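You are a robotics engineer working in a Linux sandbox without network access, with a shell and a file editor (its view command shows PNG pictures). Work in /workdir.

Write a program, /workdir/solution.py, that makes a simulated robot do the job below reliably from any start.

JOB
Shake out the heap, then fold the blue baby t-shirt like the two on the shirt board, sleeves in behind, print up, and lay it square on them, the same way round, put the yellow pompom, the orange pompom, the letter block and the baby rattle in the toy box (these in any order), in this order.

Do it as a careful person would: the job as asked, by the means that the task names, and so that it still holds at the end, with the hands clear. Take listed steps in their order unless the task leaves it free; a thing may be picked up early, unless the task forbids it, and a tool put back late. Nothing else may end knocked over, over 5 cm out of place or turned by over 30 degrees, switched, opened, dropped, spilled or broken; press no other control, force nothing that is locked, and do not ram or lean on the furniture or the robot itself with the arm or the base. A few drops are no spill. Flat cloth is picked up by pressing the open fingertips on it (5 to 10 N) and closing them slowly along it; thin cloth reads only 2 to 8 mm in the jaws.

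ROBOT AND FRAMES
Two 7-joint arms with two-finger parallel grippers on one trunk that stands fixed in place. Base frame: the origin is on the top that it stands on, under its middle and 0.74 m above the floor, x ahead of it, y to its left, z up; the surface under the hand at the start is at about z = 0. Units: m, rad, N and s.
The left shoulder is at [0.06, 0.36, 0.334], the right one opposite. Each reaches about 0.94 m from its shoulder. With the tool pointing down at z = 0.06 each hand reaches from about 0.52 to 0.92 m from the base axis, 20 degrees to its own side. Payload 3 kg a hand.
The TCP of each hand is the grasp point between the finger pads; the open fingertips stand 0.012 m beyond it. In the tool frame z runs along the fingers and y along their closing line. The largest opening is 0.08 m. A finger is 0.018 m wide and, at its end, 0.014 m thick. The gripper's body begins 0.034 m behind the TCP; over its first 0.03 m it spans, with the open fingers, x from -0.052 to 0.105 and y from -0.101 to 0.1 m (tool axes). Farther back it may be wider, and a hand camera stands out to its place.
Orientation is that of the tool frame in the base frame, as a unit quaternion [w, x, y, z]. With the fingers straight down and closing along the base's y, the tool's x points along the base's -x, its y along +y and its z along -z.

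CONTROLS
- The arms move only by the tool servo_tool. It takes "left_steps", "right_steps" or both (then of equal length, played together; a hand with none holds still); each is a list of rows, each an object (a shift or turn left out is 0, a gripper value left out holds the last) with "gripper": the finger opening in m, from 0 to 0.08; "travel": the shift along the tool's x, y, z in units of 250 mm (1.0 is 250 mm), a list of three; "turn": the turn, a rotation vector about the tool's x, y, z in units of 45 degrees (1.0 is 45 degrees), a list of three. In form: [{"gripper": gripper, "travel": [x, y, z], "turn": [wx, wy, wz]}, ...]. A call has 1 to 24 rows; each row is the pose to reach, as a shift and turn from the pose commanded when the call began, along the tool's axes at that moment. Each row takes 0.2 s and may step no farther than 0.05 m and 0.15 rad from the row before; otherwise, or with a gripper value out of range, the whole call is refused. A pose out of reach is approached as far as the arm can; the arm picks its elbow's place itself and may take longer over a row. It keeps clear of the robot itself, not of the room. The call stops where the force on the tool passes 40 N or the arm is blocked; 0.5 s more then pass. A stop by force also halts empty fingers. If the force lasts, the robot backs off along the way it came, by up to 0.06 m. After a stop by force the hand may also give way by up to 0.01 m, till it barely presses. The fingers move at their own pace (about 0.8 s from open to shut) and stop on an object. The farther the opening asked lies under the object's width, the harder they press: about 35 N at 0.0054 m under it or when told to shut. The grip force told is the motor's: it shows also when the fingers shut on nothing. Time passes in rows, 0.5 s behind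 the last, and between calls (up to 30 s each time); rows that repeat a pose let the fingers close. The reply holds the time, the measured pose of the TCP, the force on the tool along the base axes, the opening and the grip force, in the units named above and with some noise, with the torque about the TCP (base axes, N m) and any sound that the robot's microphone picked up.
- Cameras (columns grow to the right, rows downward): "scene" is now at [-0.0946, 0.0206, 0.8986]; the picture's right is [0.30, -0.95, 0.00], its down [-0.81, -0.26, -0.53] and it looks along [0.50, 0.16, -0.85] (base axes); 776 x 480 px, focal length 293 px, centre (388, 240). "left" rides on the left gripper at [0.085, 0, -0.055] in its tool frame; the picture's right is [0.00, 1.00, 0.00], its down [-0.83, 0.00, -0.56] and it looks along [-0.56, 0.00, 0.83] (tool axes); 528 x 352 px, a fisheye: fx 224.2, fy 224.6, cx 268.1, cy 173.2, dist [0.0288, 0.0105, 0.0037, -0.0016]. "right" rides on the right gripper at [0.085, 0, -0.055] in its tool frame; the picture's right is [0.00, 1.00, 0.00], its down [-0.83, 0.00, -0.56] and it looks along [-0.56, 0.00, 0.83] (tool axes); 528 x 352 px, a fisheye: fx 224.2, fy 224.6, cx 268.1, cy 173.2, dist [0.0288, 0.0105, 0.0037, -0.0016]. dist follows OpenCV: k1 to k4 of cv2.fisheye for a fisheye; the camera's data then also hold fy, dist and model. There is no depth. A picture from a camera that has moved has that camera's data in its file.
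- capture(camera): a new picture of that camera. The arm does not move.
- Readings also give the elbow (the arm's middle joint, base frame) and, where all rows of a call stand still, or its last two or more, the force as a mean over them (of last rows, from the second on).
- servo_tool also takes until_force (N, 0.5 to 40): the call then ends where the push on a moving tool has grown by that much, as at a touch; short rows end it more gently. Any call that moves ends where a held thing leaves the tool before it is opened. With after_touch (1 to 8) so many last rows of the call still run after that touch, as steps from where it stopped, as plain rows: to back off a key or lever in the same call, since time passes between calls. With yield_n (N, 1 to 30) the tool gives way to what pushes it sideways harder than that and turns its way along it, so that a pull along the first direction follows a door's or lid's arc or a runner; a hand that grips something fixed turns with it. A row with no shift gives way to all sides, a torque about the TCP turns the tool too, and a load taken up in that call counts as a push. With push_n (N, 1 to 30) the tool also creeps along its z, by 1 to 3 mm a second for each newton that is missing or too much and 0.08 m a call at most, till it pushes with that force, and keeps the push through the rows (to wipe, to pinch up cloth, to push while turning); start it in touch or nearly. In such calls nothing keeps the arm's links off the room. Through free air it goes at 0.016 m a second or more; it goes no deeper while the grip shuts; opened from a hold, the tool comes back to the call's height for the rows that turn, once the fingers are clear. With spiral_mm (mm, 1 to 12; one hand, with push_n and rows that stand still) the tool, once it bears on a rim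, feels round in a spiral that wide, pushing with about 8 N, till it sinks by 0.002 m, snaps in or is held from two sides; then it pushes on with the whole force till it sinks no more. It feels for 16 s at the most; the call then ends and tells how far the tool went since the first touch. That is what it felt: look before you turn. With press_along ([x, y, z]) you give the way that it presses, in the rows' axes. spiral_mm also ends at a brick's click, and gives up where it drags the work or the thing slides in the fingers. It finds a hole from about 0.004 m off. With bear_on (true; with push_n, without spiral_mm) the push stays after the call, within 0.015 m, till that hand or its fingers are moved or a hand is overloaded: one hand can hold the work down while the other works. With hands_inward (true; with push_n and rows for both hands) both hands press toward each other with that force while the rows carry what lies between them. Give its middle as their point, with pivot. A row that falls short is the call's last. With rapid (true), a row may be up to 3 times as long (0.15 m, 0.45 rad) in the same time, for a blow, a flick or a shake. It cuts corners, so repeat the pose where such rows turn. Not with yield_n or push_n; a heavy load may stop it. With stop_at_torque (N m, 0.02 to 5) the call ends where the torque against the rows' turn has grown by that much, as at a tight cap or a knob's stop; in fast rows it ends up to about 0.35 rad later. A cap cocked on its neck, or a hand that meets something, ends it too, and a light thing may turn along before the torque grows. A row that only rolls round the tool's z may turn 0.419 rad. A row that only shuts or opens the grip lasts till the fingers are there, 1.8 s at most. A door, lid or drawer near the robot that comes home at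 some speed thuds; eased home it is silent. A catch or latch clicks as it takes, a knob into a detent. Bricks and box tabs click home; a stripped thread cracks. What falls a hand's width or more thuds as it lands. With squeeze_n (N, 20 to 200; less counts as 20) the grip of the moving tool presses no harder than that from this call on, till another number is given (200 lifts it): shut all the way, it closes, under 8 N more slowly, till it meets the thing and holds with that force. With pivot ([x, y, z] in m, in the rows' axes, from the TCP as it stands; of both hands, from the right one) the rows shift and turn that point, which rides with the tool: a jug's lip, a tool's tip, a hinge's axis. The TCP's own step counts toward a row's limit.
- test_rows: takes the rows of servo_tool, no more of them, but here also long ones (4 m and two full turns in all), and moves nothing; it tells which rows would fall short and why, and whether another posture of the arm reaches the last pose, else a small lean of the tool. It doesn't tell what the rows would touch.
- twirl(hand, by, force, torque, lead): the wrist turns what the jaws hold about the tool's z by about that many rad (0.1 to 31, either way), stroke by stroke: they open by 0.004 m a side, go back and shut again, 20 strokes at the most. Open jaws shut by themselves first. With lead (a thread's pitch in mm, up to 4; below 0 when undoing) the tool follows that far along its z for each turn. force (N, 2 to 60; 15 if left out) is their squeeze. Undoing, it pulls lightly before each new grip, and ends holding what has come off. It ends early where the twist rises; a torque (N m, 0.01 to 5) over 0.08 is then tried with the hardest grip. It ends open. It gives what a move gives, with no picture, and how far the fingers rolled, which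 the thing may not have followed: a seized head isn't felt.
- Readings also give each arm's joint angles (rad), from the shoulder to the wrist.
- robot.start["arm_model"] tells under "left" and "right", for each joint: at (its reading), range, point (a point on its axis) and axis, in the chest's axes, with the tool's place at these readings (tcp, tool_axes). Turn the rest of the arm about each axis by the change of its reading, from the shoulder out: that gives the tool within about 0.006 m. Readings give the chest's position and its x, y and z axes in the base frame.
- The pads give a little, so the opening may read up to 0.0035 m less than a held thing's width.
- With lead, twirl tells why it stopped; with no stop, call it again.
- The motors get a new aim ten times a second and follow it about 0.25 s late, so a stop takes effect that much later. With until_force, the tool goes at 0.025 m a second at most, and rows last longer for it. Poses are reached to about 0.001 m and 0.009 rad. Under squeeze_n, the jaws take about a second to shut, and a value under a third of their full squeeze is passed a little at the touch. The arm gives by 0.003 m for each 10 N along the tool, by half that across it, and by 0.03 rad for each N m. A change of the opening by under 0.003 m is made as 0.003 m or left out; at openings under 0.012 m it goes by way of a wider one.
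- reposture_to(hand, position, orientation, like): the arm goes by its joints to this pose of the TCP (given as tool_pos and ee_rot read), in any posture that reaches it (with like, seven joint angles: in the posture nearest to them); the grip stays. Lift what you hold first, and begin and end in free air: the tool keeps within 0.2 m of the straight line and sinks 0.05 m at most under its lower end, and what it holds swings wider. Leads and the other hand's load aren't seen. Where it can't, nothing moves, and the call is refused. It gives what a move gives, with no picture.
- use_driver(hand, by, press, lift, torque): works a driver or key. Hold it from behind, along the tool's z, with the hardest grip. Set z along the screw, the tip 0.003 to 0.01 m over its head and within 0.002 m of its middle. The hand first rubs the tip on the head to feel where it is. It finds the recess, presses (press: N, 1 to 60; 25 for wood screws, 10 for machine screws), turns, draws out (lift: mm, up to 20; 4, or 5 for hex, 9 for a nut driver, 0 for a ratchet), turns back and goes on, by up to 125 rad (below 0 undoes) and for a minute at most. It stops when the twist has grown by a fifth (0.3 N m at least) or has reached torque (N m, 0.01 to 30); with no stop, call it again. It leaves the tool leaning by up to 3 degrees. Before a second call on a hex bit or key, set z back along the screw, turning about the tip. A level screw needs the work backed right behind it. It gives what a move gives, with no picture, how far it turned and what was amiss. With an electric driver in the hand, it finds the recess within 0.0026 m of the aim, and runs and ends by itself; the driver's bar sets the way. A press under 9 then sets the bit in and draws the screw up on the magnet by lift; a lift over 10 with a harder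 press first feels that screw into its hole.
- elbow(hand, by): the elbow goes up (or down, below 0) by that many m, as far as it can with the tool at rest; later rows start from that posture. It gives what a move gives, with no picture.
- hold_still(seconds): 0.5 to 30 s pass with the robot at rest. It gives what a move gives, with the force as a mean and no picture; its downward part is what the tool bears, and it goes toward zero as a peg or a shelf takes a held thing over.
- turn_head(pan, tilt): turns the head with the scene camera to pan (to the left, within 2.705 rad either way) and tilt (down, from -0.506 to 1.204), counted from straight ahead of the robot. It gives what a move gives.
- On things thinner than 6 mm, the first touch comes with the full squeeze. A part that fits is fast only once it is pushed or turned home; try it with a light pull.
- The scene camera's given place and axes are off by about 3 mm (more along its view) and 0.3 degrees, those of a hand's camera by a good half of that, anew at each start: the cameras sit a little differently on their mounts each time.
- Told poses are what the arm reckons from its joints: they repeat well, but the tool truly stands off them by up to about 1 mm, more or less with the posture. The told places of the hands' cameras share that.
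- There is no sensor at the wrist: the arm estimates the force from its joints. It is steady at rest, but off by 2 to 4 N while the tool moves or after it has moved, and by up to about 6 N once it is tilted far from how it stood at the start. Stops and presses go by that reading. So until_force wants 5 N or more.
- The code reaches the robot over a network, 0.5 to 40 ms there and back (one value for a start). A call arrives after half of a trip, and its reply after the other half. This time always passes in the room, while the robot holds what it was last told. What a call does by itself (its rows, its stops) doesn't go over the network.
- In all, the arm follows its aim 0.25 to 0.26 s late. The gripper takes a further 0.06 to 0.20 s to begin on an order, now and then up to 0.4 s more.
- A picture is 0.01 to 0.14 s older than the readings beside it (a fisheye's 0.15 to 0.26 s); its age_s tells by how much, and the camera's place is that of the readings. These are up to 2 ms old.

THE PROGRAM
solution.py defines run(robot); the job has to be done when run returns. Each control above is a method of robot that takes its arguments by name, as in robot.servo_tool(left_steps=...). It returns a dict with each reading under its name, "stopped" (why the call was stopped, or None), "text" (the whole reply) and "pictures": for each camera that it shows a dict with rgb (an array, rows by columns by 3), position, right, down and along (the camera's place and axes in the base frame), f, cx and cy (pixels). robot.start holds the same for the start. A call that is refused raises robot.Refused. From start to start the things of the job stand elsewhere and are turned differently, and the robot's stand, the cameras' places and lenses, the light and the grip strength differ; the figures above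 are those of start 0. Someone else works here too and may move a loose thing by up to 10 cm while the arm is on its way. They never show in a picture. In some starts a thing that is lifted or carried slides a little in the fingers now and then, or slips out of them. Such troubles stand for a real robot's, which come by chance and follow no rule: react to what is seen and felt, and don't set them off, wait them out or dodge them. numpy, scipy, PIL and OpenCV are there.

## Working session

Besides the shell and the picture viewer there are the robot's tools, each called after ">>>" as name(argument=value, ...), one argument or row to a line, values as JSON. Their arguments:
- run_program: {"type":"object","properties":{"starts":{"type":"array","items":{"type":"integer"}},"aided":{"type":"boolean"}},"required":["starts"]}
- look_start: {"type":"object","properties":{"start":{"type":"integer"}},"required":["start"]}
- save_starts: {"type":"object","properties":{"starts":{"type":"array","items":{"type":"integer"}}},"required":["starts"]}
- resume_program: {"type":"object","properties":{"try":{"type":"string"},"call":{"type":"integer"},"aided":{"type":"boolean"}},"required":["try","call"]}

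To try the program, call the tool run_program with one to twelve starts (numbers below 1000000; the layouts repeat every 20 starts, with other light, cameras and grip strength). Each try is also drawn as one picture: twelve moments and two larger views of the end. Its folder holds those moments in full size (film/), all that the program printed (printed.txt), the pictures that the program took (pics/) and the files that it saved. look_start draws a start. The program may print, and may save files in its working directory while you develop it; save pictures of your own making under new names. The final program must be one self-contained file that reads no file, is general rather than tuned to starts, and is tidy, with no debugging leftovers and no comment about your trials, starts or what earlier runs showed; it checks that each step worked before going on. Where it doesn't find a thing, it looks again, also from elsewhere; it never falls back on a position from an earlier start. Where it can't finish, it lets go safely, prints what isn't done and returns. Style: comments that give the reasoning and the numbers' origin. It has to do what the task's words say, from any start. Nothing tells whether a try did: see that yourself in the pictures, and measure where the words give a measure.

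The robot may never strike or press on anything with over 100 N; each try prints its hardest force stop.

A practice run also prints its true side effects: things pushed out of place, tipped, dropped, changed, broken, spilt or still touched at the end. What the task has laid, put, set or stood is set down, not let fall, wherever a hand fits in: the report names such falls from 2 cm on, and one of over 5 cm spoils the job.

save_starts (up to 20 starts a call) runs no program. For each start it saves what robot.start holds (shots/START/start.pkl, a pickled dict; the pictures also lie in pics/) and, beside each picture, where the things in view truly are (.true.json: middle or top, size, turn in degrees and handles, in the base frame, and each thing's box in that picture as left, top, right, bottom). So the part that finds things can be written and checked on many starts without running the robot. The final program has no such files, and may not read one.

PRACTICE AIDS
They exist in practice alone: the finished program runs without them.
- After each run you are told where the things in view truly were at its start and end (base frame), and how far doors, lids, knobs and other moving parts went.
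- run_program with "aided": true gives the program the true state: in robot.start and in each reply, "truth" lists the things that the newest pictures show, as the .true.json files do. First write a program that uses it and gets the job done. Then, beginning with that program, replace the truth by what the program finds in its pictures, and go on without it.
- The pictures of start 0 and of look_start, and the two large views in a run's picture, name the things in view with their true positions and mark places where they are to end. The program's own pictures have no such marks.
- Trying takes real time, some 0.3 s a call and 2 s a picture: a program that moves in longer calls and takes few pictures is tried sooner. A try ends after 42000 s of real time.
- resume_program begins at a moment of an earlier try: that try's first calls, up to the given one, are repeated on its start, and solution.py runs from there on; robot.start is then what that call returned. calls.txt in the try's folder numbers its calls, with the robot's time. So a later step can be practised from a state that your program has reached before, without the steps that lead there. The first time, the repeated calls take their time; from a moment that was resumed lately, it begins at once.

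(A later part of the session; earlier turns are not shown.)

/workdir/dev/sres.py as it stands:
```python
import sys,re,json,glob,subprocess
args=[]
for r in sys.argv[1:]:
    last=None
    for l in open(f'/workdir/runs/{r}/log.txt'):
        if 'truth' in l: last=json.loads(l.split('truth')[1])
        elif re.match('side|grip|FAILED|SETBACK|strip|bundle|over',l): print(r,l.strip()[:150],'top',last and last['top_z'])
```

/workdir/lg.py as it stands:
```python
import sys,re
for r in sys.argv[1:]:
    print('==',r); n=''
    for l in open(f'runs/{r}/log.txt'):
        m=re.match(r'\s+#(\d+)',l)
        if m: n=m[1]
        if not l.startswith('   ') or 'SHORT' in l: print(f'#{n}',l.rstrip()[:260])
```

```bash
cd /workdir; cat src/60_shirt.py
```

```text
# ---------------------------------------------------------------- handling the shirt

ROUNDS, FOLDINGS = 22, 4    # in all, the shirt is taken up this often at most to get it flat, and folded this often


def edge_near(on_cloth, at, out, bite, slide):
    """A point near `at` that lies `bite` inside an edge facing `out`; it may slide along that edge."""
    runs, found = np.arange(-0.09, 0.05, 0.002), []
    for aside in np.arange(-slide, slide + 0.001, 0.005):
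        ray = Place(at, out).world(np.column_stack([runs, np.full(len(runs), aside)]))
        # The middle half of a finger has to be on the cloth.
        inside = np.all([on_cloth(ray + side * unit(out + np.pi / 2)) for side in (-0.004, 0.004)], 0)
        last = len(runs) - 1 - inside[::-1].argmax()
        if 8 <= last < len(runs) - 1 and inside[last - 8:last].all():
            # The edge of a corner that is tucked under falls back faster than this allows for.
            found.append((runs[last] - 0.7 * abs(aside), ray[last] - bite * unit(out)))
    if not found:
        raise Setback('the edge of the shirt is no longer where it was seen')
    return max(found, key=lambda option: option[0])[1]


def descent(pose, out):
    """The open hand's way down to a pinch."""
    return [astride(pose, out).raised(pose.z + 0.125), astride(pose, out)]


def arcs(poses, crease, layers, sway=0.0):
    """The paths of pinched cloth over a crease to its mirror image, flat enough to leave it slack.

    On the way they swing by `sway` toward the crease's first point.
    """
    goals, swing = {}, sway * unit(bearing(crease[0] - crease[1]))
    for hand, pose in poses.items():
        end = mirrored(pose.at, crease)
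        middle, rise = (pose.at + end) / 2, np.clip(0.42 * length(end - pose.at), 0.04, 0.09)
        # Each layer of the shirt lies about 0.005 thick.
        low = FINGERTIP + 0.005 * (layers + 1)
        goals[hand] = [pose.but(at=middle + (pose.at - middle) * np.cos(t) + swing * np.sin(t),
                                z=pose.z + (low - pose.z) * t / np.pi + rise * np.sin(t)) for t in np.linspace(0, np.pi, 9)[1:]]
    return goals


class Shirt:
    """Everything that is done to the blue shirt."""

    def __init__(self, rig, desk):
        self.rig, self.desk, self.plan = rig, desk, Planner(desk)
        self.holding, self.shaken, self.stretches, self.rounds = set(), False, 0, 0

    # ---- looking

    def seen_by(self, cameras, z=0.004):
        blob = TopView([self.rig.picture(camera) for camera in cameras], z).shirt()
        if blob is None:
            raise Setback('the shirt is not in view')
        return blob

    def look(self):
        """The shirt from the head, with the arms out of the way; failing that, from a hand."""
        self.rig.park()
        try:
            return self.seen_by(['scene'])
        except Setback:
            self.rig.move({'left': Pose((0.3, 0.2), 0.45, -0.5), 'right': Pose((0.3, -0.3), 0.45, 0)}, rest=1)
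            return self.seen_by(HANDS)

    def look_closely(self, middle, z):
        """The whole shirt from the right hand's camera, which is better aligned than the head's."""
        for higher in (0, 0.04):
            self.rig.aim_for({'right': overhead('right', middle, self.desk.ground(middle) + z + higher)}, rest=1)
            blob = self.seen_by(['right'], self.desk.ground(middle) + 0.008)
            if blob.whole and length(blob.centre - middle) < 0.06:
                return blob
            middle = blob.centre
        raise Setback('the shirt is not where it was left')

    # ---- handling cloth

    def can(self, goals):
        """Whether the hands have room all along their paths, and the arms can follow."""
        poses = itertools.chain(*self.rig.paths(goals, 0.03, 0.3).values())
        return all(hand_room(self.desk.room, pose) > -0.003 for pose in poses) and self.rig.reaches(goals)

    def pinch(self, blob, poses, out, ground=0.0, bite=BITE, slide=0.03):
        """Pinch the edge of the cloth at one or two poses, which were planned on `blob`.

        A last look from just above puts them right; the correction is given back as a function of points.
        """
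        opening = max(PINCH_OPENING, bite + 0.018)
        self.rig.move(each(poses, lambda pose: astride(pose, out, opening).raised(ground + 0.14)), rest=1)
        near = self.seen_by(poses, ground + 0.004)
        known = Outline(blob.polygon - blob.centre)
        shift = known.settle(Place(blob.centre, 0), near)
        if np.mean(np.abs(beyond(known.polygon, shift.own(near.rim))) < 0.008) < 0.6:
            shift = Place(blob.centre, 0)

        def corrected(points):
            return shift.world(points - blob.centre)

        def on_cloth(points):
            return np.where(near.view.sees(points), beyond(near.polygon, points), beyond(known.polygon, shift.own(points))) < 0

        out += shift.heading
        poses = each(poses, lambda pose: pose.but(at=edge_near(on_cloth, corrected(pose.at), out, bite, slide),
                                                  facing=pose.facing + shift.heading))
        if any(hand_room(self.desk.room, astride(pose, out, opening)) < -0.005 for pose in poses.values()):
            raise Setback('there is no room for the hand at the edge of the shirt')
        self.rig.move(each(poses, lambda pose: astride(pose, out, opening).raised(ground + 0.045)))
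        self.rig.feel_down(each(poses, lambda pose: astride(pose, out, opening).raised(ground + 0.008)))
        # Pressed, even the folded shirt is only 0.007 thick; a hand that stops much higher has met something else.
        if any(self.rig.pose(hand).z > ground + FINGERTIP + 0.018 for hand in poses):
            raise Setback('a hand did not get down to the cloth')
        # The hand follows the closing jaws so that the inner finger stands still and drags nothing.
        paths = {}
        for hand in poses:
            start = self.rig.pose(hand)
            paths[hand] = [start.but(at=start.at - unit(out) * t * opening / 2, grip=(1 - t) * opening)
                           for t in (0, 0, 0.2, 0.4, 0.6, 0.8, 1)]
        self.holding |= set(poses)
        self.rig.play(paths, push_n=7)
        # Easing off the desk keeps the last squeeze from wedging the fingers against it.
        self.rig.play({hand: [self.rig.pose(hand).but(z=self.rig.pose(hand).z + 0.002, grip=0)] for hand in poses})
        self.check_hold()
        return {hand: pose.but(z=self.rig.pose(hand).z, grip=0) for hand, pose in poses.items()}, corrected

    def check_hold(self):
        # Empty jaws read 0; the thinnest hold reads 0.0015.
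        if any(self.rig.opening(hand) < 0.0007 for hand in self.holding):
            raise Setback('the cloth is not in the jaws')

    def carry(self, goals, **options):
        self.rig.move(goals, **options)
        self.check_hold()

    def release(self, hands, way=np.zeros(2), room=None):
        """Let go, and wipe the edge that stood in the jaws down along `way`, as far as there is room."""
        self.rig.grip({hand: self.rig.opening(hand) + 0.014 for hand in hands})
        self.holding -= set(hands)
        room, goals = room or self.desk.room, {}
        for hand in hands:
            pose, runs = self.rig.pose(hand), np.linspace(0, WIPE, 7)[:, None] * way
            # The leading finger ends 0.025 ahead of the TCP.
            free = (hand_room(room, pose, runs) > 0.002) & (room(pose.at + runs + 0.025 * way, pose.z - FINGERTIP) > 0.004)
            pose = pose.but(at=pose.at + runs[max(np.cumprod(free).sum() - 1, 0)])
            goals[hand] = [pose, pose, pose.but(z=pose.z + 0.04), pose.but(z=pose.z + 0.09, grip=PINCH_OPENING)]
        self.rig.aim_for(goals, step=0.03)

    def shake(self, times):
        """Jerk the hands down and up by 0.08, as fast as rows go."""
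        paths = {}
        for hand in self.holding:
            pose = self.rig.pose(hand)
            paths[hand] = [pose.but(z=pose.z - 0.08), pose] * times + [pose]
        self.rig.play(paths, rapid=True)
        self.check_hold()

    def put_down(self):
        """After a setback: free the hands, laying what still hangs in them down along the lane."""
        held = [hand for hand in self.holding if self.rig.opening(hand) > 0.0007 and self.rig.pose(hand).z > 0.1][:1]
        free = [hand for hand in HANDS if hand not in held]
        self.holding = set()
        self.rig.grip(dict.fromkeys(free, PINCH_OPENING))
        self.rig.park(free)
        for hand in held:
            pose, facing = self.rig.pose(hand), -0.6 if hand == 'left' else 0.6
            self.rig.aim_for({hand: [pose.but(z=0.45, lean=(0, 0)), Pose((0.53, self.desk.lane), 0.45, facing),
                                     Pose((0.3, self.desk.lane), 0.06, facing)]})
            self.release([hand])

    # ---- shaking out

    def pinch_tip(self, hand, blob, merit, bite=BITE):
        """Pinch the shirt at the best point of its rim that the hand has room for."""
        tried = []
        for point in blob.rim[np.argsort(-merit(blob.rim))]:
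            if any(length(point - other) < 0.025 for other in tried):
                continue
            tried.append(point)
            out = bearing(point - blob.points[length(blob.points - point) < 0.045].mean(0))
            at = point - bite * unit(out)
            ground = self.desk.ground(at)
            pose = Pose(at, ground + PINCH_HEIGHT, facing_for(hand, at, out, like=-0.5 if hand == 'left' else 0.4))
            start = astride(pose, out)
            if (hand_room(self.desk.room, start) > 0.004 and self.desk.room(start.at, ground + 0.005) > -0.004
                    and self.can({hand: [*descent(pose, out), pose]})):
                return self.pinch(blob, {hand: pose}, out, ground, bite, slide=0.015)[0][hand]
        raise Setback('no edge of the shirt can be reached')

    def loosen(self, blob):
        """Lift the heap by its rim, shake it and draw it toward the robot: a corner trails farthest."""
        lane = self.desk.lane
        hand, facing = ('left', -0.6) if length(blob.centre - SHOULDER['left']) < 0.72 else ('right', 0.4)
        self.rig.move({hand: Pose(blob.centre - 0.02 * unit(facing), 0.28, facing, PINCH_OPENING)}, rest=1)
        blob = self.seen_by([hand], self.desk.ground(blob.centre) + 0.012)
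        # A deep grip would lift the heap as a clump, so the point that stands out most is taken.
        pose = self.pinch_tip(hand, blob, lambda rim: length(rim - blob.centre), bite=0.03)
        # From corner to corner the shirt is 0.43 long.
        high = Pose((0.45, lane + 0.02), 0.53, facing)
        self.carry({hand: [pose.but(z=pose.z + 0.135), high]})
        self.shake(3)
        self.shaken = True
        near = 0.21 if hand == 'left' else 0.28
        self.carry({hand: [high.but(at=(0.53, lane), z=0.45), high.but(at=(0.53, lane), z=0.36), high.but(at=(near, lane), z=0.04)]})
        self.release([hand])

    def stretch_out(self, blob, toward):
        """Hang the shirt from the corner that lies farthest `toward`, then from that and the lowest one.

        Laid down from there it is smooth, with at most a fold along the line between the two.
        """
        lane, far = self.desk.lane, min(self.desk.wall - 0.11, 0.65)
        pose = self.pinch_tip('right', blob, lambda rim: rim @ unit(toward))
        high, low = Pose((0.27, lane), 0.55, 0.3), Pose((far, lane), 0.05, 0)
        self.carry({'right': [pose.but(z=0.15), high]})
        self.shake(3)
        self.carry({'right': [high.but(at=(0.22, lane), z=0.44), low]})
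        poses = {'left': self.pinch_tip('left', self.seen_by(['scene'], 0.008), lambda rim: -rim[:, 0]), 'right': low}
        # The left hand swings away from the right arm; then both draw apart till the cloth is taut.
        apart, middle, line = length(poses['left'].at - low.at), np.array([0.45, lane + 0.1]), 0.9
        hanging = self.plan.spread(poses, middle, line, apart - 0.02, 0.36)
        self.carry({hand: [poses[hand].but(z=0.1, at=poses[hand].at - (0.01 * (hand == 'right'), 0)), hanging[hand]] for hand in HANDS})
        poses = self.tauten(hanging, min(apart + 0.05, 0.4))
        # If this has been needed before, the best landing didn't serve, so a later one is begun with.
        self.stretches += 1
        for cost, target, ends, way in self.plan.landings(DIAGONAL, DIAGONAL.grips, poses)[3 * (self.stretches - 1):]:
            lifting, laying = self.plan.laying(poses, ends, way, DIAGONAL.drop)
            if self.can({hand: lifting[hand] + laying[hand] for hand in HANDS}):
                note('stretch to', target.world((0.17, 0)), np.degrees(target.heading).round(), 'way', np.degrees(bearing(way)).round(), 'cost', np.sqrt(cost).round(3))
                return self.lay(poses, ends, way, DIAGONAL.drop)
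        raise Setback('there is no room to lay the shirt down')

    def tauten(self, poses, most):
        """Draw the hands apart till the cloth pulls, or to the most that can lie between them."""
        line = poses['left'].at - poses['right'].at
        if most - length(line) < 0.006:
            return poses
        step, signs = unit(bearing(line)), {'left': 0.5, 'right': -0.5}
        goals = {hand: poses[hand].but(at=poses[hand].at + signs[hand] * (most - length(line)) * step) for hand in HANDS}
        slack = 0.008 if self.rig.play(self.rig.paths(goals, 0.008, 0.1), until_force=5) else 0
        self.check_hold()
        return {hand: poses[hand].but(at=self.rig.pose(hand).at - signs[hand] * slack * step) for hand in HANDS}

    # ---- laying out flat, print down

    def way_to_fold(self, grips, crease):
        """The best poses from which the arms can carry points over a crease, and the edge's bearing; or None."""
        _, ranked, out = self.plan.fold(grips, crease)
        for poses in ranked:
            over = arcs(poses, crease, 3)
            if self.can({hand: descent(pose, out) + over[hand] for hand, pose in poses.items()}):
                return poses, out
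        return None

    def lay(self, poses, ends, way, drop, width=0):
        """Lift the shirt, draw out pleats till the hands are `width` apart, shake it and lay it down."""
        lifting = self.plan.laying(poses, ends, way, drop)[0]
        self.carry(lifting)
        poses = self.tauten({hand: lifting[hand][-1] for hand in HANDS}, width)
        self.shake(2)
        self.carry(self.plan.laying(poses, ends, way, drop)[1], step=0.035)
        self.release(HANDS, way)

    def options(self, place, blob, hold):
        """The ways to take a hold and lay the shirt anew, as cost, poses and landing."""
        up, out = print_is_up(place, blob) if hold in (HEM, SHOULDERS) else None, place.heading + hold.out
        for cost, ranked, grips in self.plan.takings(place, hold):
            for poses in itertools.islice((poses for poses in ranked if self.can(each(poses, lambda pose: descent(pose, out)))), 1):
                for more, *landing in self.plan.landings(hold, grips, poses, up)[:12]:
                    yield cost + more, poses, out, *landing

    def choose(self, places, blob, handicaps):
        """The best hold that shows and that the arms can take and lay down, with its poses and landing; or None."""
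        options = [(cost + handicap, hold, *rest) for hold, handicap in handicaps.items()
                   if (place := hold.find(places, blob)) for cost, *rest in self.options(place, blob, hold)]
        for cost, hold, poses, out, target, ends, way in sorted(options, key=lambda option: option[0]):
            lifting, laying = self.plan.laying(poses, ends, way, hold.drop)
            if self.can({hand: descent(poses[hand], out) + lifting[hand] + laying[hand] for hand in HANDS}):
                note('lay_out', HOLDS.index(hold), 'to', target.world((0.17, 0)), np.degrees(target.heading).round(), 'cost', np.sqrt(cost).round(3), 'best', np.sqrt(min(o[0] for o in options)).round(3), 'crossing', np.degrees([crossing(points_of(poses)), crossing(ends)]).round())
                return hold, poses, out, ends, way
        return None

    def open_out(self):
        """Shake the shirt out and bring it to lie flat and print down where it can be folded; gives place and look."""
        taken, failed = [], []
        while self.rounds < ROUNDS:
            self.rounds += 1
            try:
                blob = self.look()
                places = SHIRT.find(blob)
                place, flat = places[0], lies_flat(places[0], blob)
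                # A fold across the shirt lets either end match the outline, so close rivals count too.
                places = [rival for rival in places if SHIRT.score(rival, blob) > 0.55 * SHIRT.score(place, blob)]
                note('open_out: area', round(blob.area, 4), 'shown', SHIRT.shown(place, blob).mean().round(2), 'flat', flat, 'up', print_is_up(place, blob), 'holds', [HOLDS.index(h) for h in HOLDS if h.find(places, blob)], 'at', place.world((0.17, 0)), np.degrees(place.heading).round())
                if self.shaken and blob.area > 0.08 and not print_is_up(place, blob):
                    close = self.look_closely(blob.centre, 0.42)
                    settled = SHIRT.settle(place, close)
                    flat = lies_flat(settled, close)
                    note('close: flat', flat, 'area', round(close.area, 4), settled.world((0.17, 0)), np.degrees(settled.heading).round(1), 'costs', [np.sqrt(self.plan.fold(*f)[0]).round(3).item() for f in side_folds(settled)])
                    self.rig.park()
                    if flat and all(self.way_to_fold(*fold) for fold in side_folds(settled)):
                        return settled, close
                # Even folded twice the shirt covers more than this.
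                heaped, choice = not self.shaken or blob.area < 0.035, None
                if not heaped and len(taken) < 5:
                    # A hold that has just left the shirt rumpled yields to the other; a failed one isn't tried again.
                    handicaps = {hold: ROUND_COST * (0.3 * (hold is HEM) + 1.5 * ([hold] == taken[-1:] and not flat))
                                 for hold in HOLDS if hold not in failed}
                    choice = self.choose(places, blob, handicaps)
                if choice:
                    hold, poses, out, ends, way = choice
                    failed.append(hold)
                    self.lay(self.pinch(blob, poses, out)[0], ends, way, hold.drop, length(ends[0] - ends[1]))
                    taken.append(hold)
                else:
                    taken = []
                    if heaped:
                        self.loosen(blob)
                        blob = self.look()
                    self.stretch_out(blob, 0 if heaped else np.pi / 2)
                failed = []
            except Setback as setback:
                report(setback)
                self.put_down()
        raise GiveUp('the shirt could not be laid out flat')
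```

```bash
cd /workdir; cat src/62_fold.py src/65_stack.py src/80_main.py
```

```text
# ---------------------------------------------------------------- folding

class Piece:
    """The shirt, partly or wholly folded, as a hand's camera sees it from above; its place is its middle."""

    def __init__(self, blob, place):
        low, high = span(place, blob)
        self.blob, self.place, self.sides = blob, Place(place.world((low + high) / 2), place.heading), high - low
        self.fill = blob.area / self.sides.prod()

    def grips_at(self, along, inset):
        """Two points near its sides; with the collar away from the robot, the left hand has the first."""
        low, high = span(self.place, self.blob, along - 0.02, along + 0.02)[:, 1]
        return np.array([(along, high - inset), (along, low + inset)])

    def outline(self):
        """Points round it and round the body of a hand that stands on it."""
        return edge_points(rectangle(*np.maximum(self.sides, 0.2)), 0.03)[0]


class Strip(Piece):
    """The shirt with its sides turned in. It is folded across with its collar or its hem toward the robot."""

    HEADINGS, SEEN_FROM = np.radians(np.r_[0:41:10, 180:221:10]), 0.42

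    def __init__(self, blob, heading):
        place = Place(blob.centre, heading)
        for _ in range(3):
            own = place.own(blob.points)
            slope, aside = np.polyfit(*own[np.abs(own[:, 0]) < 0.12].T, 1)
            place = Place(place.world((0, aside)), place.heading + np.arctan(slope))
        super().__init__(blob, place)
        note('strip', self.place.at, np.degrees(self.place.heading).round(1), 'sides', self.sides, 'fill', round(self.fill, 2))
        if self.sides[0] < SHIRT_LENGTH - 0.04 or self.sides[1] > PILE_SIZE[1] + 0.03:
            raise Setback('the shirt does not lie in a straight strip')
        # Far out on the shoulders the jaws hold the folded-in sleeves too.
        self.grips = self.grips_at(self.sides[0] / 2 - 0.04, 0.011)
        # Its upper half becomes the top of the bundle and has to cover the lower.
        note('upper', np.diff(span(self.place, blob, 0.02, 0.1)[:, 1]))
        if np.diff(span(self.place, blob, 0.02, 0.1)[:, 1]) < 2 * SIDE_EDGE - 0.024:
            raise Setback('the sides of the shirt are turned in too far')

    def cost(self, plan, place, shifts):
        return plan.fold(place.world(self.grips), place.world(CROSS_CREASE), shifts)[0]


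class Bundle(Piece):
    """The folded shirt. It is carried over with its collar away from the robot, as the pile lies."""

    HEADINGS, SEEN_FROM = np.radians(np.arange(-10, 51, 10)), 0.274

    def __init__(self, blob, _heading=None):
        duck = GRID[blob.view.duck() & blob.mask]
        if len(duck) < 100:
            raise Setback('the print of the folded shirt does not show')
        # The print lies toward the fold, away from the collar.
        sides = blob.block()[0].heading + np.arange(4) * np.pi / 2
        super().__init__(blob, BUNDLE.settle(Place(blob.centre, sides[(unit(sides) @ (blob.centre - duck.mean(0))).argmax()]), blob))
        self.duck = self.place.own(duck.mean(0))
        # It keeps its shape when it hangs from both ends of its fold.
        self.grips, self.drop = self.grips_at(BITE - self.sides[0] / 2, 0.014), self.sides[0] - BITE
        note('bundle', self.place.at, np.degrees(self.place.heading).round(1), 'sides', self.sides, 'fill', round(self.fill, 2), 'duck', self.duck, len(duck), 'grips', self.grips[:, 1])

    def cost(self, plan, place, shifts):
        """The pile can be brought to 0.28 on its right."""
        return (plan.hanging_up(place, self.grips, 0.0, shifts)[0]
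                + plan.stacking(Place(place.at - (0, 0.28), 0.15), self.grips, shifts)[0])

    def neat(self, slack):
        """Of the pile's size, filling its rectangle but for neck and shoulders, and with the print in the middle."""
        return np.abs(self.sides - PILE_SIZE).max() < slack and self.fill > 0.85 and abs(self.duck[1]) < 0.02

    def lies_on(self, pile):
        """Whether it lies square on the pile; the job allows edges 0.025 inside the pile's or 0.015 over them."""
        over = span(pile, self.blob) * [[-1], [1]] - PILE_SIZE / 2
        note('over', over.ravel(), 'turn', np.degrees(wrap(self.place.heading - pile.heading)).round(1))
        return -0.022 < over.min() and over.max() < 0.014 and abs(wrap(self.place.heading - pile.heading)) < 0.17


class Folder:
    """Folds the flat shirt, and slides it to where two hands close together can work on it."""

    def __init__(self, shirt):
        self.shirt, self.rig, self.desk, self.plan = shirt, shirt.rig, shirt.desk, shirt.plan

    def look_at(self, kind, place):
        return kind(self.shirt.look_closely(place.at, kind.SEEN_FROM), place.heading)

    def slide(self, piece, goal):
        """Slide it toward a place under both fingertips; cloth holds better to them and to itself than to the desk.

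        A stroke turns by 1.4 rad at most, which the wrist can always do. Gives the place where it should now be.
        """
        start, turn = piece.place, wrap(goal.heading - piece.place.heading)
        swerves, places = lattice(*2 * [np.arange(-0.12, 0.121, 0.004)]), [start]
        for t in np.linspace(0, 1.4 / max(abs(turn), 1.4), 7)[1:]:
            place = Place(start.at + t * (goal.at - start.at), start.heading + t * turn)
            costs = 50 * self.plan.overlap(place.world(piece.outline()), swerves, 0.012) + length(swerves) ** 2
            places.append(Place(place.at + swerves[costs.argmin()], place.heading))
        # The fingertips stand on the turned-in sides, which are equally thick.
        facing = facing_for('right', start.at, start.heading + np.pi / 2, like=wrist_middle('right', places[3].at) - places[3].heading + start.heading)
        way = [Pose(place.at, PINCH_HEIGHT, facing + place.heading - start.heading, 0.08) for place in places]
        note('slide cloth to', places[-1].at, np.degrees(places[-1].heading).round(), 'goal', goal.at, np.degrees(goal.heading).round())
        self.rig.move({'right': [way[0].raised(0.14), way[0].raised(0.055)]})
        self.rig.feel_down({'right': way[0].raised(0.009)})
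        z = self.rig.pose('right').z
        if z > FINGERTIP + 0.02:
            raise Setback('the hand did not get down onto the shirt')
        self.rig.play(self.rig.paths({'right': [pose.but(z=z) for pose in way[:1] + way]}, 0.02, 0.1), push_n=7)
        self.rig.move({'right': self.rig.pose('right').raised(0.1)})
        return places[-1]

    def bring(self, piece, slack):
        """Slide it till its place costs no more than `slack` over the best; gives it as last seen."""
        middles = lattice(np.arange(0.36, 0.53, 0.01), self.desk.lane + np.arange(-0.17, 0.09, 0.01))
        for _ in range(5):
            found = []
            for heading in piece.HEADINGS:
                place = Place((0, 0), heading)
                costs = piece.cost(self.plan, place, middles) + self.plan.overlap(place.world(piece.outline()), middles, 0.02)
                costs += 0.001 * length(middles - piece.place.at) ** 2
                found.append((costs.min() + 0.00003 * wrap(heading - piece.place.heading) ** 2, Place(middles[costs.argmin()], heading)))
            least, goal = min(found, key=lambda option: option[0])
            note('bring costs', np.sqrt([piece.cost(self.plan, piece.place, np.zeros(2)), least]))
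            if piece.cost(self.plan, piece.place, np.zeros(2)) < least + slack:
                break
            piece = self.look_at(type(piece), self.slide(piece, goal))
        return piece

    def turn_over(self, blob, grips, crease, layers, bite, sway=0.0):
        """Carry points of the shirt's edge over a crease; gives whether that was done."""
        try:
            way = self.shirt.way_to_fold(grips, crease)
            if way is None:
                raise Setback('the arms cannot make the next fold')
            note('fold leans', [round(float(p.lean @ unit(p.facing)), 2) for p in way[0].values()])
            poses, corrected = self.shirt.pinch(blob, *way, bite=bite, slide=0.01)
            self.shirt.carry(arcs(poses, corrected(crease), layers, sway), step=0.03)
        except Setback as setback:
            report(setback)
            self.shirt.put_down()
            return False
        self.shirt.release(list(poses), -unit(way[1]))
        return True

    def fold_side(self, place, blob, side, layers):
        """Turn a side in by its sleeve, then by whatever still stands out; gives the last look."""
        for pinches in itertools.count():
            rim = place.own(blob.rim) * (1, side)
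            note('side', side, 'edges', np.array([rim[(rim[:, 0] > a) & (rim[:, 0] < a + 0.04), 1].max(initial=0) for a in np.arange(0, 0.3, 0.04)]))
            along, out = rim[rim[:, 0] > 0.012].T
            if out.max() < SIDE_EDGE + 0.016:
                return blob
            if pinches == 4:
                raise Setback('a side of the shirt did not fold in straight')
            # While the sleeve still stands out beyond the side seam, it is taken near the middle of its cuff.
            sleeve = out[along > 0.17].max() > 0.135
            k = (out - sleeve * 0.45 * np.abs(along - SIDE_GRIPS[0, 0])).argmax()
            bite = min(BITE, 0.55 * (out[k] - SIDE_EDGE))
            crease = SIDE_CREASE if sleeve else np.array([(0, SIDE_EDGE), (1, SIDE_EDGE)])
            self.turn_over(blob, place.world([(along[k], side * (out[k] - bite))]), place.world(crease * (1, side)), layers, bite, sleeve * SWAY)
            blob = self.shirt.look_closely(place.world((SHIRT_LENGTH / 2, 0)), Strip.SEEN_FROM)
            # Turning a side in shifts the rest by less than 0.01, and the collar may have been curled by as much.
            if np.abs(beyond(blob.polygon, place.world(KEEL))).max() > 0.025:
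                raise Setback('the shirt is not where it was left')

    def fold(self):
        """Fold both sides in behind, then the collar down over the hem, which turns the print up; gives the bundle."""
        place, blob = self.shirt.open_out()
        for layers, side in enumerate((1, -1), 2):
            blob = self.fold_side(place, blob, side, layers)
        strip = Strip(blob, place.heading)
        for slack in (0.015 ** 2, 0.008 ** 2, 0.008 ** 2):
            strip = self.bring(strip, slack)
            self.rig.park()
            if self.turn_over(strip.blob, strip.place.world(strip.grips), strip.place.world(CROSS_CREASE), 4, 0.028):
                self.rig.park(['left'])
                return self.look_at(Bundle, Place(strip.place.world(BUNDLE_AT), strip.place.heading + np.pi))
            strip = self.look_at(Strip, strip.place)
        raise Setback('the shirt did not fold across')


# ---------------------------------------------------------------- onto the pile

# Nearer to the robot the right arm is folded up, and farther off or to the right the left one is stretched out.
DOCK = np.array([0.44, -0.35])


def hop(held, heading, landing, turn, drop):
    """The hands' paths from a pinch at the fold of a bundle with that heading to the poses that let it go.

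    They rise and sink on arcs round its collar end, because dragged cloth would take the pile's top shirt along.
    """
    def shifted(poses, way, back, rise):
        return each(poses, lambda pose: pose.but(at=pose.at + back * unit(way), z=pose.z + rise, grip=0))

    top, radius = max(held['left'].z, landing['left'].z) + drop + 0.04, drop - 0.02
    lifting = [shifted(held, heading, 0.8 * drop * (1 - np.cos(a)), (top - held['left'].z) * np.sin(a))
               for a in np.radians((15, 40, 65, 90))]
    laying = [shifted(landing, heading + turn, drop - 0.005, top - landing['left'].z)]
    laying += [shifted(landing, heading + turn, radius * (1 - np.sin(a)) + 0.015 * (0.5 - a / np.pi), radius * np.cos(a))
               for a in np.radians((0, 25, 45, 65, 90))]
    # In between they keep their distance while their line turns.
    first, last = Place(points_of(lifting[-1]).mean(0), 0), Place(points_of(laying[0]).mean(0), turn)
    for t in np.linspace(0, 1, 2 + int(abs(turn) / 0.35))[1:-1]:
        now = Place(first.at + t * (last.at - first.at), t * turn)
        lifting.append({hand: Pose(now.world(first.own(pose.at)), top, pose.facing + now.heading, 0,
                                   turned((1 - t) * pose.lean + t * turned(landing[hand].lean, -turn), now.heading))
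                        for hand, pose in lifting[3].items()})
    return {hand: [stage[hand] for stage in lifting + laying] for hand in HANDS}


class Stacker:
    """Brings the folded shirt onto the pile, which is fetched to where both hands reach it."""

    def __init__(self, folder, board):
        self.folder, self.board, self.shirt = folder, board, folder.shirt
        self.rig, self.desk, self.plan = folder.rig, folder.desk, folder.plan

    def dock(self, bundle):
        """The place of the board at which the bundle is best carried over, with 0.02 to spare."""
        middles, found = lattice(np.arange(0.39, 0.48, 0.02), np.arange(-0.5, -0.3, 0.01)), []
        takes = self.plan.hanging_up(bundle.place, bundle.grips)[1]
        for heading in np.radians(np.arange(-20, 41, 10)):
            board = Place((0, 0), heading)
            room = functools.partial(room_among, [(board, BOARD_SIZE, BOARD_TOP), (board, PILE_SIZE, PILE_TOP)])
            costs = (self.plan.stacking(board, bundle.grips, middles - (0, 0.01))[0] + 0.02 * length(middles - DOCK) ** 2
                     + 0.0002 * heading ** 2 + 4 * lack(room(bundle.blob.rim[::4] - middles[:, None], 0).min(1), 0.04)
                     + sum(lack(hand_room(room, pose, -middles), 0.025) for take in takes[:1] for pose in take.values()))
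            found.append((costs.min(), Place(middles[costs.argmin()], heading)))
        note('dock cost', np.sqrt(min(f[0] for f in found)).round(3))
        return min(found, key=lambda option: option[0])[1]

    def carry_over(self, bundle):
        """Hang the bundle up by its fold and lay it on the pile."""
        self.rig.park()
        start, goal, grips, ground = bundle.place, self.desk.pile, bundle.grips, self.desk.ground(bundle.place.at)
        turn = wrap(goal.heading - start.heading)
        takes, lays = self.plan.hanging_up(start, grips, ground)[1], self.plan.stacking(goal, grips)[1]
        for take, landing in itertools.product(takes[:4], lays[:3]):
            paths = hop(take, start.heading, landing, turn, bundle.drop)
            if self.shirt.can({hand: descent(take[hand], start.heading + np.pi) + paths[hand] for hand in HANDS}):
                break
        else:
            raise Setback('the arms cannot carry the folded shirt over')
        note('hop to', goal.at, np.degrees(goal.heading).round(), 'leans', [round(float(length(p.lean)), 2) for p in (*take.values(), *landing.values())], 'costs', np.sqrt([self.plan.hanging_up(start, grips, ground)[0], self.plan.stacking(goal, grips)[0]]))
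        held, corrected = self.shirt.pinch(bundle.blob, take, start.heading + np.pi, ground, slide=0.01)
        # A hand that has got hold beside its point lets go as far beside it.
        for hand, slid in zip(HANDS, turned(points_of(held) - corrected(points_of(take)), turn)):
            note('slid', slid)
            landing[hand].at += slid
        self.shirt.carry(hop(held, start.heading, landing, turn, bundle.drop), step=0.03)
        self.shirt.release(HANDS, -unit(goal.heading))
        self.rig.park(['left'])

    def stack(self, bundle, fussy):
        """Bring the bundle to lie square on the pile. If `fussy`, an untidy one is a setback at once."""
        slack = 0.02 ** 2
        for _ in range(5):
            on_pile = self.desk.ground(bundle.place.at) > 0
            square = on_pile and bundle.lies_on(self.board.find())
            # The job allows 0.025 on the size; hanging may widen the bundle by 0.01.
            if not bundle.neat(0.024 if on_pile else 0.02) and (fussy or square):
                raise Setback('the shirt is not folded neatly')
            if square:
                return
            try:
                if not on_pile:
                    bundle = self.folder.bring(bundle, slack)
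                    self.board.slide(self.dock(bundle), 0.022, bundle.blob.block())
                    bundle = self.folder.look_at(Bundle, bundle.place)
                self.carry_over(bundle)
                place = self.desk.pile
            except Setback as setback:
                report(setback)
                self.shirt.put_down()
                place, slack = Place(self.shirt.look().centre, 0), 0.008 ** 2
            bundle = self.folder.look_at(Bundle, place)
        raise Setback('the folded shirt does not come to lie square on the pile')


# ---------------------------------------------------------------- the job

def make_room(shirt, board):
    """Slide the shirt board aside; a shirt that lies on it is taken off first."""
    blob = shirt.look()
    if gap_to(shirt.desk.pile, BOARD_SIZE, blob.points).min() < 0.005:
        shirt.loosen(blob)
        blob = shirt.look()
    try:
        board.slide(board.aside(), 0.035, blob.block())
    except Setback as setback:
        report(setback)


def fold_and_stack(shirt, board):
    folder = Folder(shirt)
    for tries_left in range(FOLDINGS - 1, -1, -1):
        try:
            make_room(shirt, board)
            return Stacker(folder, board).stack(folder.fold(), fussy=tries_left > 0)
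        except Setback as setback:
            report(setback)
            shirt.put_down()
    raise GiveUp('the shirt does not lie neatly folded on the pile')


def put_board_back(shirt, board):
    if board.home:
        blob = shirt.look()
        board.slide(board.home, 0.016, *([] if shirt.desk.ground(blob.centre) else [blob.block()]))


def run(robot):
    rig = Rig(robot)
    try:
        desk = survey(rig)
    except (Setback, GiveUp) as trouble:
        print(f'Nothing is done: {trouble}.')
        return
    shirt, board = Shirt(rig, desk), Board(rig, desk)
    for job, step in (('the shirt', lambda: fold_and_stack(shirt, board)),
                      ('putting the shirt board back', lambda: put_board_back(shirt, board)),
                      ('the toys', Toys(rig, desk).put_away)):
        try:
            step()
        except (Setback, GiveUp) as trouble:
            print(f'Not done with {job}: {trouble}.')
    with contextlib.suppress(Setback):
        rig.park()
```

```bash
cd /workdir; cat src/70_toys.py dev/log.py
```

```text
# ---------------------------------------------------------------- the toys

# Where each toy goes in the box (its axes) and the bearing along which the jaws close there. The
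# fingers then have room beside every toy in turn; the pompoms, which roll, come last.
SLOTS = {RATTLE: ((0, -0.042), np.pi / 2), BLOCK: ((-0.008, 0.058), 0),
         YELLOW: ((0.04, 0.018), np.pi / 2), ORANGE: ((-0.04, 0.018), np.pi / 2)}
BOX_INSIDE = BOX_SIZE - 0.006
CARRY_HEIGHT = 0.105    # a held toy hangs up to 0.03 under the TCP and has to clear the rim
RELEASE = 0.013         # the jaws open this much wider than a toy's unsqueezed width to let it go
LEANS = (0, -0.15, 0.15, -0.3, 0.3, -0.45, 0.45)    # about the closing line, so both fingertips stay level


def ease(pose):
    """How easy a pose is for the right arm, on the scale of a gap in m.

    Its wrist, 0.25 up the tool, is best 0.22 or more from the left shoulder and within 0.76 of its own.
    """
    wrist = pose.at + 0.25 * pose.lean
    excess = max(0.22 - length(wrist - SHOULDER['left']), 0) + max(length(wrist - SHOULDER['right']) - 0.76, 0)
    return -0.1 * excess - 0.008 * length(pose.lean) - 0.001 * abs(wrist_turn('right', pose))


def footprint(toy, flare):
    """Points round a held toy and the fingers, with y along the closing line; fingers thicken upward."""
    fingers = edge_points(rectangle(0.018, toy.width + RELEASE + 2 * flare), 0.009)[0]
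    if toy in (YELLOW, ORANGE):
        return np.vstack([fingers, toy.sides[0] / 2 * unit(np.arange(12) * np.pi / 6)])
    return np.vstack([fingers, edge_points(rectangle(*toy.sides), 0.009)[0]])


def gap_to_toys(points, toys):
    gaps = [length(points - place.at) - toy.sides[0] / 2 if toy in (YELLOW, ORANGE) else gap_to(place, toy.sides, points)
            for toy, place in toys.items()]
    return np.min([np.ones(points.shape[:-1]), *gaps], 0).min(-1)


class Toys:
    """The right hand carries the toys, since they lie too near the left arm's foot. The left one watches."""

    def __init__(self, rig, desk):
        self.rig, self.desk, self.box = rig, desk, desk.box
        self.places, self.set_down = {}, {}

    def in_box(self, place):
        return gap_to(self.box, BOX_INSIDE, place.at) < 0

    def ground(self, place):
        if self.in_box(place):
            return BOX_FLOOR
        return TOY_BOARD_TOP if gap_to(self.desk.toy_board, (0.35, 0.2), place.at) < 0 else 0.0

    def overview(self, shift):
        """Find the box and the toys from the right hand; the other cameras fill in what it misses."""
        self.rig.move({'right': Pose(self.box.at + (-0.09, -0.15) + shift, 0.34, np.pi / 2),
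                       'left': Pose(self.box.at + (-0.03, 0.33), 0.4, -np.pi / 2, lean=(0, 0.25))}, rest=1)
        box, self.places = None, {}
        for camera in ('right', 'left', 'scene'):
            pictures = [self.rig.picture(camera)]
            box = box or find_box(pictures)
            self.places = {**find_toys(pictures, box or self.box), **self.places}
            if box and len(self.places) == len(SLOTS):
                break
        if box is None:
            raise Setback('the toy box was not found')
        self.box = box
        # A toy that was felt to land in the box and shows nowhere else lies hidden behind a wall.
        for toy, own in self.set_down.items():
            self.places.setdefault(toy, Place(box.world(own.at), box.heading + own.heading))

    def room(self, others):
        toys = [(place, toy.sides, self.ground(place) + 2 * toy.half_height) for toy, place in others.items()]
        return functools.partial(room_among, [*self.desk.fixed, (self.box, BOX_SIZE, BOX_RIM), *toys])

    def best(self, options, height):
        """Of (merit, pose) pairs, the best pose that the arm can come down to from that height."""
        options = [(merit + ease(pose), pose) for merit, pose in options if abs(wrist_turn('right', pose)) < WRIST_RANGE]
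        for _, pose in sorted(options, key=lambda option: -option[0])[:20]:
            if self.rig.reaches({'right': [pose.raised(height), pose]}):
                return pose
        raise Setback('a toy or its place in the box is out of reach')

    def grasp_pose(self, toy):
        """A pose with room for the hand and for the fingers, which open to 0.011 a side of the toy."""
        place, opening, count = self.places[toy], toy.width + 0.022, {RATTLE: 2, BLOCK: 4}.get(toy, 16)
        others = {other: at for other, at in self.places.items() if other is not toy}
        # The TCP stays high enough for the gripper's body to pass over the box's rim.
        z = self.ground(place) + max(toy.half_height, 0.021) + (0.006 if toy is BLOCK else 0)
        options = []
        for facing, lean in itertools.product(place.heading + 2 * np.pi * np.arange(count) / count, LEANS):
            pose = Pose(place.at, z, facing, opening, lean * unit(facing))
            fingers = Place(pose.at, facing).world(edge_points(rectangle(0.018, opening + 0.04))[0])
            walls = np.abs(gap_to(self.box, BOX_SIZE, fingers)).min()
            if hand_room(self.room(others), pose) > 0.004:
                options.append((min(gap_to_toys(fingers, others), walls, 0.012), pose))
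        return self.best(options, 0.14)

    def pick(self, toy):
        """Grasp a toy where the hand's own camera has just seen it; gives the pose of the grasp."""
        for _ in range(3):
            pose = self.grasp_pose(toy)
            self.rig.move({'right': pose.raised(0.14)}, rest=1)
            seen = find_toys([self.rig.picture('right')], self.box).get(toy)
            if seen is None:
                raise Setback(f'the {toy.name} is no longer where it was seen')
            self.places[toy] = seen
            askew = wrap(seen.heading - pose.facing, np.pi if toy is RATTLE else np.pi / 2) * (toy in (RATTLE, BLOCK))
            if length(seen.at - pose.at) < 0.015 and abs(askew) < 0.3:
                break
        pose = pose.but(at=seen.at, facing=pose.facing + askew, lean=turned(pose.lean, askew))
        self.rig.move({'right': pose.raised(0.075)})
        self.rig.feel_down({'right': pose})
        if self.rig.pose('right').z > pose.z + 0.005:
            raise Setback(f'the hand stopped short of the {toy.name}')
        self.rig.grip({'right': 0})
        # A pompom squeezes to half its width; a block that reads too wide is held by its corners.
        if not self.holds(toy) or self.rig.opening('right') > toy.width + 0.007:
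            raise Setback(f'the jaws did not get the {toy.name}')
        return pose.but(grip=0)

    def holds(self, toy):
        return self.rig.opening('right') > 0.25 * toy.width

    def slot(self, toy, grasp):
        """Where to set the toy down: near its slot, but clear of the walls and of what is in the box."""
        own, closing = SLOTS[toy]
        others = {other: at for other, at in self.places.items() if other is not toy}
        spots = self.box.world(lattice(*2 * [np.arange(-0.064, 0.065, 0.004)]))
        z, options = grasp.z - self.ground(self.places[toy]) + BOX_FLOOR, []
        # A pompom may be set down at any lean; the others keep near the lean that they were taken at.
        taken = float(grasp.lean @ unit(grasp.facing))
        for quarter in range(4):
            facing = self.box.heading + closing + (quarter + 1) * np.pi / 2
            low, high = (spots[:, None] + turned(footprint(toy, flare), facing) for flare in (0.018, 0.026))
            gap = np.minimum(gap_to_toys(low, others), -gap_to(self.box, BOX_INSIDE, high).max(1))
            merit = np.minimum(gap, 0.007) - 0.05 * length(spots - self.box.world(own)) - 0.003 * (quarter % 2)
            for lean in LEANS if toy in (YELLOW, ORANGE) else taken + np.array([0, -0.12, 0.12]):
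                pose = Pose((0, 0), z, facing, 0, lean * unit(facing))
                merits = np.where(hand_room(self.room(others), pose, spots) > 0.002, merit, -1)
                if merits.max() > -0.02:
                    options.append((merits.max(), pose.but(at=spots[merits.argmax()])))
        return self.best(options, CARRY_HEIGHT)

    def lower(self, pose):
        """Lower a held toy till it touches; gives how far over the pose that was."""
        self.rig.feel_down({'right': pose.raised(pose.z - 0.004)})
        return self.rig.pose('right').z - pose.z

    def let_go(self, opening):
        self.rig.grip({'right': opening})
        self.rig.move({'right': self.rig.pose('right').raised(0.14)})

    def watch(self):
        """The cardboard round the box as the left hand sees it."""
        view = TopView([self.rig.picture('left')], BOX_RIM)
        return (view.cardboard() & view.seen & (gap_to(self.box, BOX_SIZE, GRID) < 0.1)).astype(np.uint8)

    def carry(self, toy):
        before = cv2.dilate(self.watch(), square(5))
        grasp = self.pick(toy)
        self.set_down.pop(toy, None)
        try:
            self.rig.move({'right': grasp.raised(CARRY_HEIGHT)})
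            pose = self.slot(toy, grasp)
            self.rig.move({'right': pose.raised(CARRY_HEIGHT)})
            # The hand hides much of the box now, but a box shifted by 0.02 shows more new cardboard than a toy has.
            if (self.watch() > before).sum() * CELL ** 2 > 0.003:
                raise Setback('the toy box has been moved')
            # A toy that has slid in the fingers touches early, but by less than another toy's height.
            if self.lower(pose) > 0.02 or not self.holds(toy):
                raise Setback(f'the {toy.name} did not get down into the box')
        except Setback:
            if self.holds(toy):
                self.rig.move({'right': [self.rig.pose('right').raised(CARRY_HEIGHT), grasp.raised(CARRY_HEIGHT)]})
                self.lower(grasp)
            raise
        self.set_down[toy] = Place(self.box.own(pose.at), pose.facing - self.box.heading)
        self.let_go(toy.width + RELEASE)

    def put_away(self):
        tries, missing = dict.fromkeys(SLOTS, 0), list(SLOTS)
        shifts = itertools.cycle([(0.06, -0.05), (-0.06, -0.03), (0, 0.04)])
        shift = (0, 0)
        self.rig.park()
        for _ in range(4 * len(SLOTS)):
            try:
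                self.overview(shift)
                missing = [toy for toy in SLOTS if toy not in self.places or not self.in_box(self.places[toy])]
                if not missing:
                    return
                shown = [toy for toy in missing if toy in self.places]
                if not shown:
                    raise Setback('a toy was not found')
                toy = min(shown, key=lambda toy: tries[toy] // 2)
                tries[toy] += 1
                self.carry(toy)
                shift = (0, 0)
            except Setback as setback:
                report(setback)
                self.let_go(0.065)
                self.rig.park()
                shift = next(shifts)
        raise GiveUp('not in the toy box: ' + ', '.join(toy.name for toy in missing))


# ---- development only
import time, json, os
_LOG = open('log.txt', 'a'); _T0 = time.time()
try: LANE = int(os.getcwd().split('start')[-1])
except ValueError: LANE = 0
np.set_printoptions(precision=3, suppress=True, linewidth=200)
def note(*a): print(*a, file=_LOG, flush=True)
_call = Rig.call
_N = [0]
def _logged(self, tool, **kw):
    r = _call(self, tool, **kw); _N[0] += 1; l = self.state
    if tool == 'capture':
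        note(f"   #{_N[0]} pic {kw['camera']}")
        for t in r.get('truth', []) or []:
            if 'blue' in t['name']: note('      truth', json.dumps({k: t[k] for k in t if k not in ('name', 'box')}).replace(' ', ''))
    elif tool == 'test_rows':
        if 'every row' not in r['text']: note(f'   #{_N[0]} test:', r['text'][:230].replace('\n', ' '))
    else:
        hs = [h for h in HANDS if h + '_steps' in kw] or HANDS
        note(f"   #{_N[0]} [{time.time()-_T0:.0f}s t={l['t']:.1f}]", tool if tool != 'servo_tool' else len(kw[hs[0] + '_steps']), *[k for k in kw if 'steps' not in k],
             ' '.join(f"{h[0]}:{np.round(l[h+'_tool_pos'],3).tolist()} Fz{l[h+'_force'][2]:.0f} w{l[h+'_gripper_width']*1000:.1f} e{l[h+'_elbow'][2]:.2f}".replace(', ', ',') for h in hs), (l['stopped'] or '')[:110], 'SHORT' if 'out of reach' in r.get('text','') else '')
        if 'out of reach' in r.get('text', '') or 'blocked' in (l['stopped'] or ''):
            note('      WHY', r['text'][:r['text'].find('t: ')][:330].replace('\n', ' '), '|', *[np.round(l[h + '_joint angles'], 2).tolist() for h in hs], *[np.round(l[h + '_elbow'], 2).tolist() for h in hs])
    return r
Rig.call = _logged
def report(s): note('SETBACK', str(s)[:300])
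```

```bash
cd /workdir; python3 lg.py 043_start4 | grep -v SHORT | cut -c1-220 | sed -n 1,200p | grep -n -E "strip|upper|bundle|bring|slide|hop|over|SETBACK|fold leans|close|board" | head -60; ls dev; python3 dev/sres.py 043_start4 2>&1 | tail -5
```

```text
2:#11 slide to [ 0.46  -0.588] 0.0
3:#13 board [ 0.472 -0.41 ] 2.3
5:#19 board [ 0.471 -0.446] -6.9
7:#25 board [ 0.468 -0.582] 2.4
13:#102 close: flat False area 0.0862 [ 0.429 -0.217] 213.9 costs [0.003, 0.0, 0.0, 0.0]
16:#125 close: flat True area 0.0864 [ 0.461 -0.23 ] 208.3 costs [0.003, 0.0, 0.0, 0.0]
18:#127 fold leans [0.12]
20:#143 fold leans [0.0]
23:#155 fold leans [0.0]
25:#167 strip [ 0.465 -0.233] 207.8 sides [0.33  0.147] fill 0.96
26:#167 upper [0.143]
27:#167 bring costs [0.013 0.013]
28:#169 fold leans [-0.32, -0.24]
29:#177 SETBACK the cloth is not in the jaws
30:#182 strip [ 0.476 -0.229] 207.8 sides [0.323 0.146] fill 0.98
31:#182 upper [0.146]
32:#182 bring costs [0.013 0.013]
33:#184 fold leans [-0.32, -0.24]
34:#199 bundle [ 0.574 -0.177] 29.4 sides [0.176 0.156] fill 0.96 duck [-0.03 -0.  ] 700 grips [ 0.062 -0.064]
35:#199 bring costs [0.264 0.019]
36:#199 slide cloth to [ 0.5   -0.103] 30.0 goal [ 0.5   -0.103] 30.0
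37:#205 bundle [ 0.5   -0.104] 30.3 sides [0.176 0.155] fill 0.96 duck [-0.029  0.   ] 715 grips [ 0.061 -0.064]
38:#205 bring costs [0.019 0.019]
40:#205 slide to [ 0.41 -0.39] 10.0
41:#207 board [ 0.468 -0.581] 2.2
43:#213 board [ 0.451 -0.513] 25.4
45:#219 board [ 0.416 -0.399] 10.0
46:#221 bundle [ 0.501 -0.104] 30.5 sides [0.176 0.155] fill 0.96 duck [-0.029  0.   ] 713 grips [ 0.062 -0.064]
47:#224 hop to [ 0.416 -0.399] 10.0 leans [0.32, 0.0, 0.24, 0.32] costs [0.023 0.013]
50:#240 bundle [ 0.41  -0.411] 10.1 sides [0.176 0.191] fill 0.89 duck [-0.029  0.009] 615 grips [ 0.075 -0.052]
51:#242 board [ 0.413 -0.399] 9.9
52:#242 over [ 0.004  0.024 -0.006  0.004] turn 0.2
53:#242 SETBACK the shirt is not folded neatly
54:#258 SETBACK the hands did not get where they were sent: None
56:#265 slide to [ 0.472 -0.41 ] 2.0
57:#267 board [ 0.412 -0.396] 10.0
59:#273 board [ 0.394 -0.535] -24.3
61:#279 board [ 0.489 -0.333] -24.2
63:#285 board [ 0.47  -0.404] -0.0
base.py
e1.py
e10.py
e11.py
e12.py
e13.py
e2.py
e3.py
e4.py
e5.py
e6.py
e7.py
e8.py
e9.py
fit.py
kin.py
log.py
m_stack.py
piles.py
r35.py
s.py
s_par.py
sres.py
stages.py
t_13.py
t_blk.py
t_brk.py
t_cap.py
t_cap2.py
t_cap3.py
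t_chk.py
t_cross.py
t_d2.py
t_data.py
t_dock.py
t_edge.py
t_fit2.py
t_flat.py
t_land.py
t_mock.py
t_pile.py
t_post.py
t_push.py
t_sw.py
t_tow.py
vis0.py
w.py
x.py
x1.py
x_common.py
043_start4 bundle [ 0.501 -0.104] 30.5 sides [0.176 0.155] fill 0.96 duck [-0.029  0.   ] 713 grips [ 0.062 -0.064] top 0.04
043_start4 bundle [ 0.41  -0.411] 10.1 sides [0.176 0.191] fill 0.89 duck [-0.029  0.009] 615 grips [ 0.075 -0.052] top 0.083
043_start4 over [ 0.004  0.024 -0.006  0.004] turn 0.2 top 0.083
043_start4 SETBACK the shirt is not folded neatly top 0.083
043_start4 SETBACK the hands did not get where they were sent: None top 0.083
```

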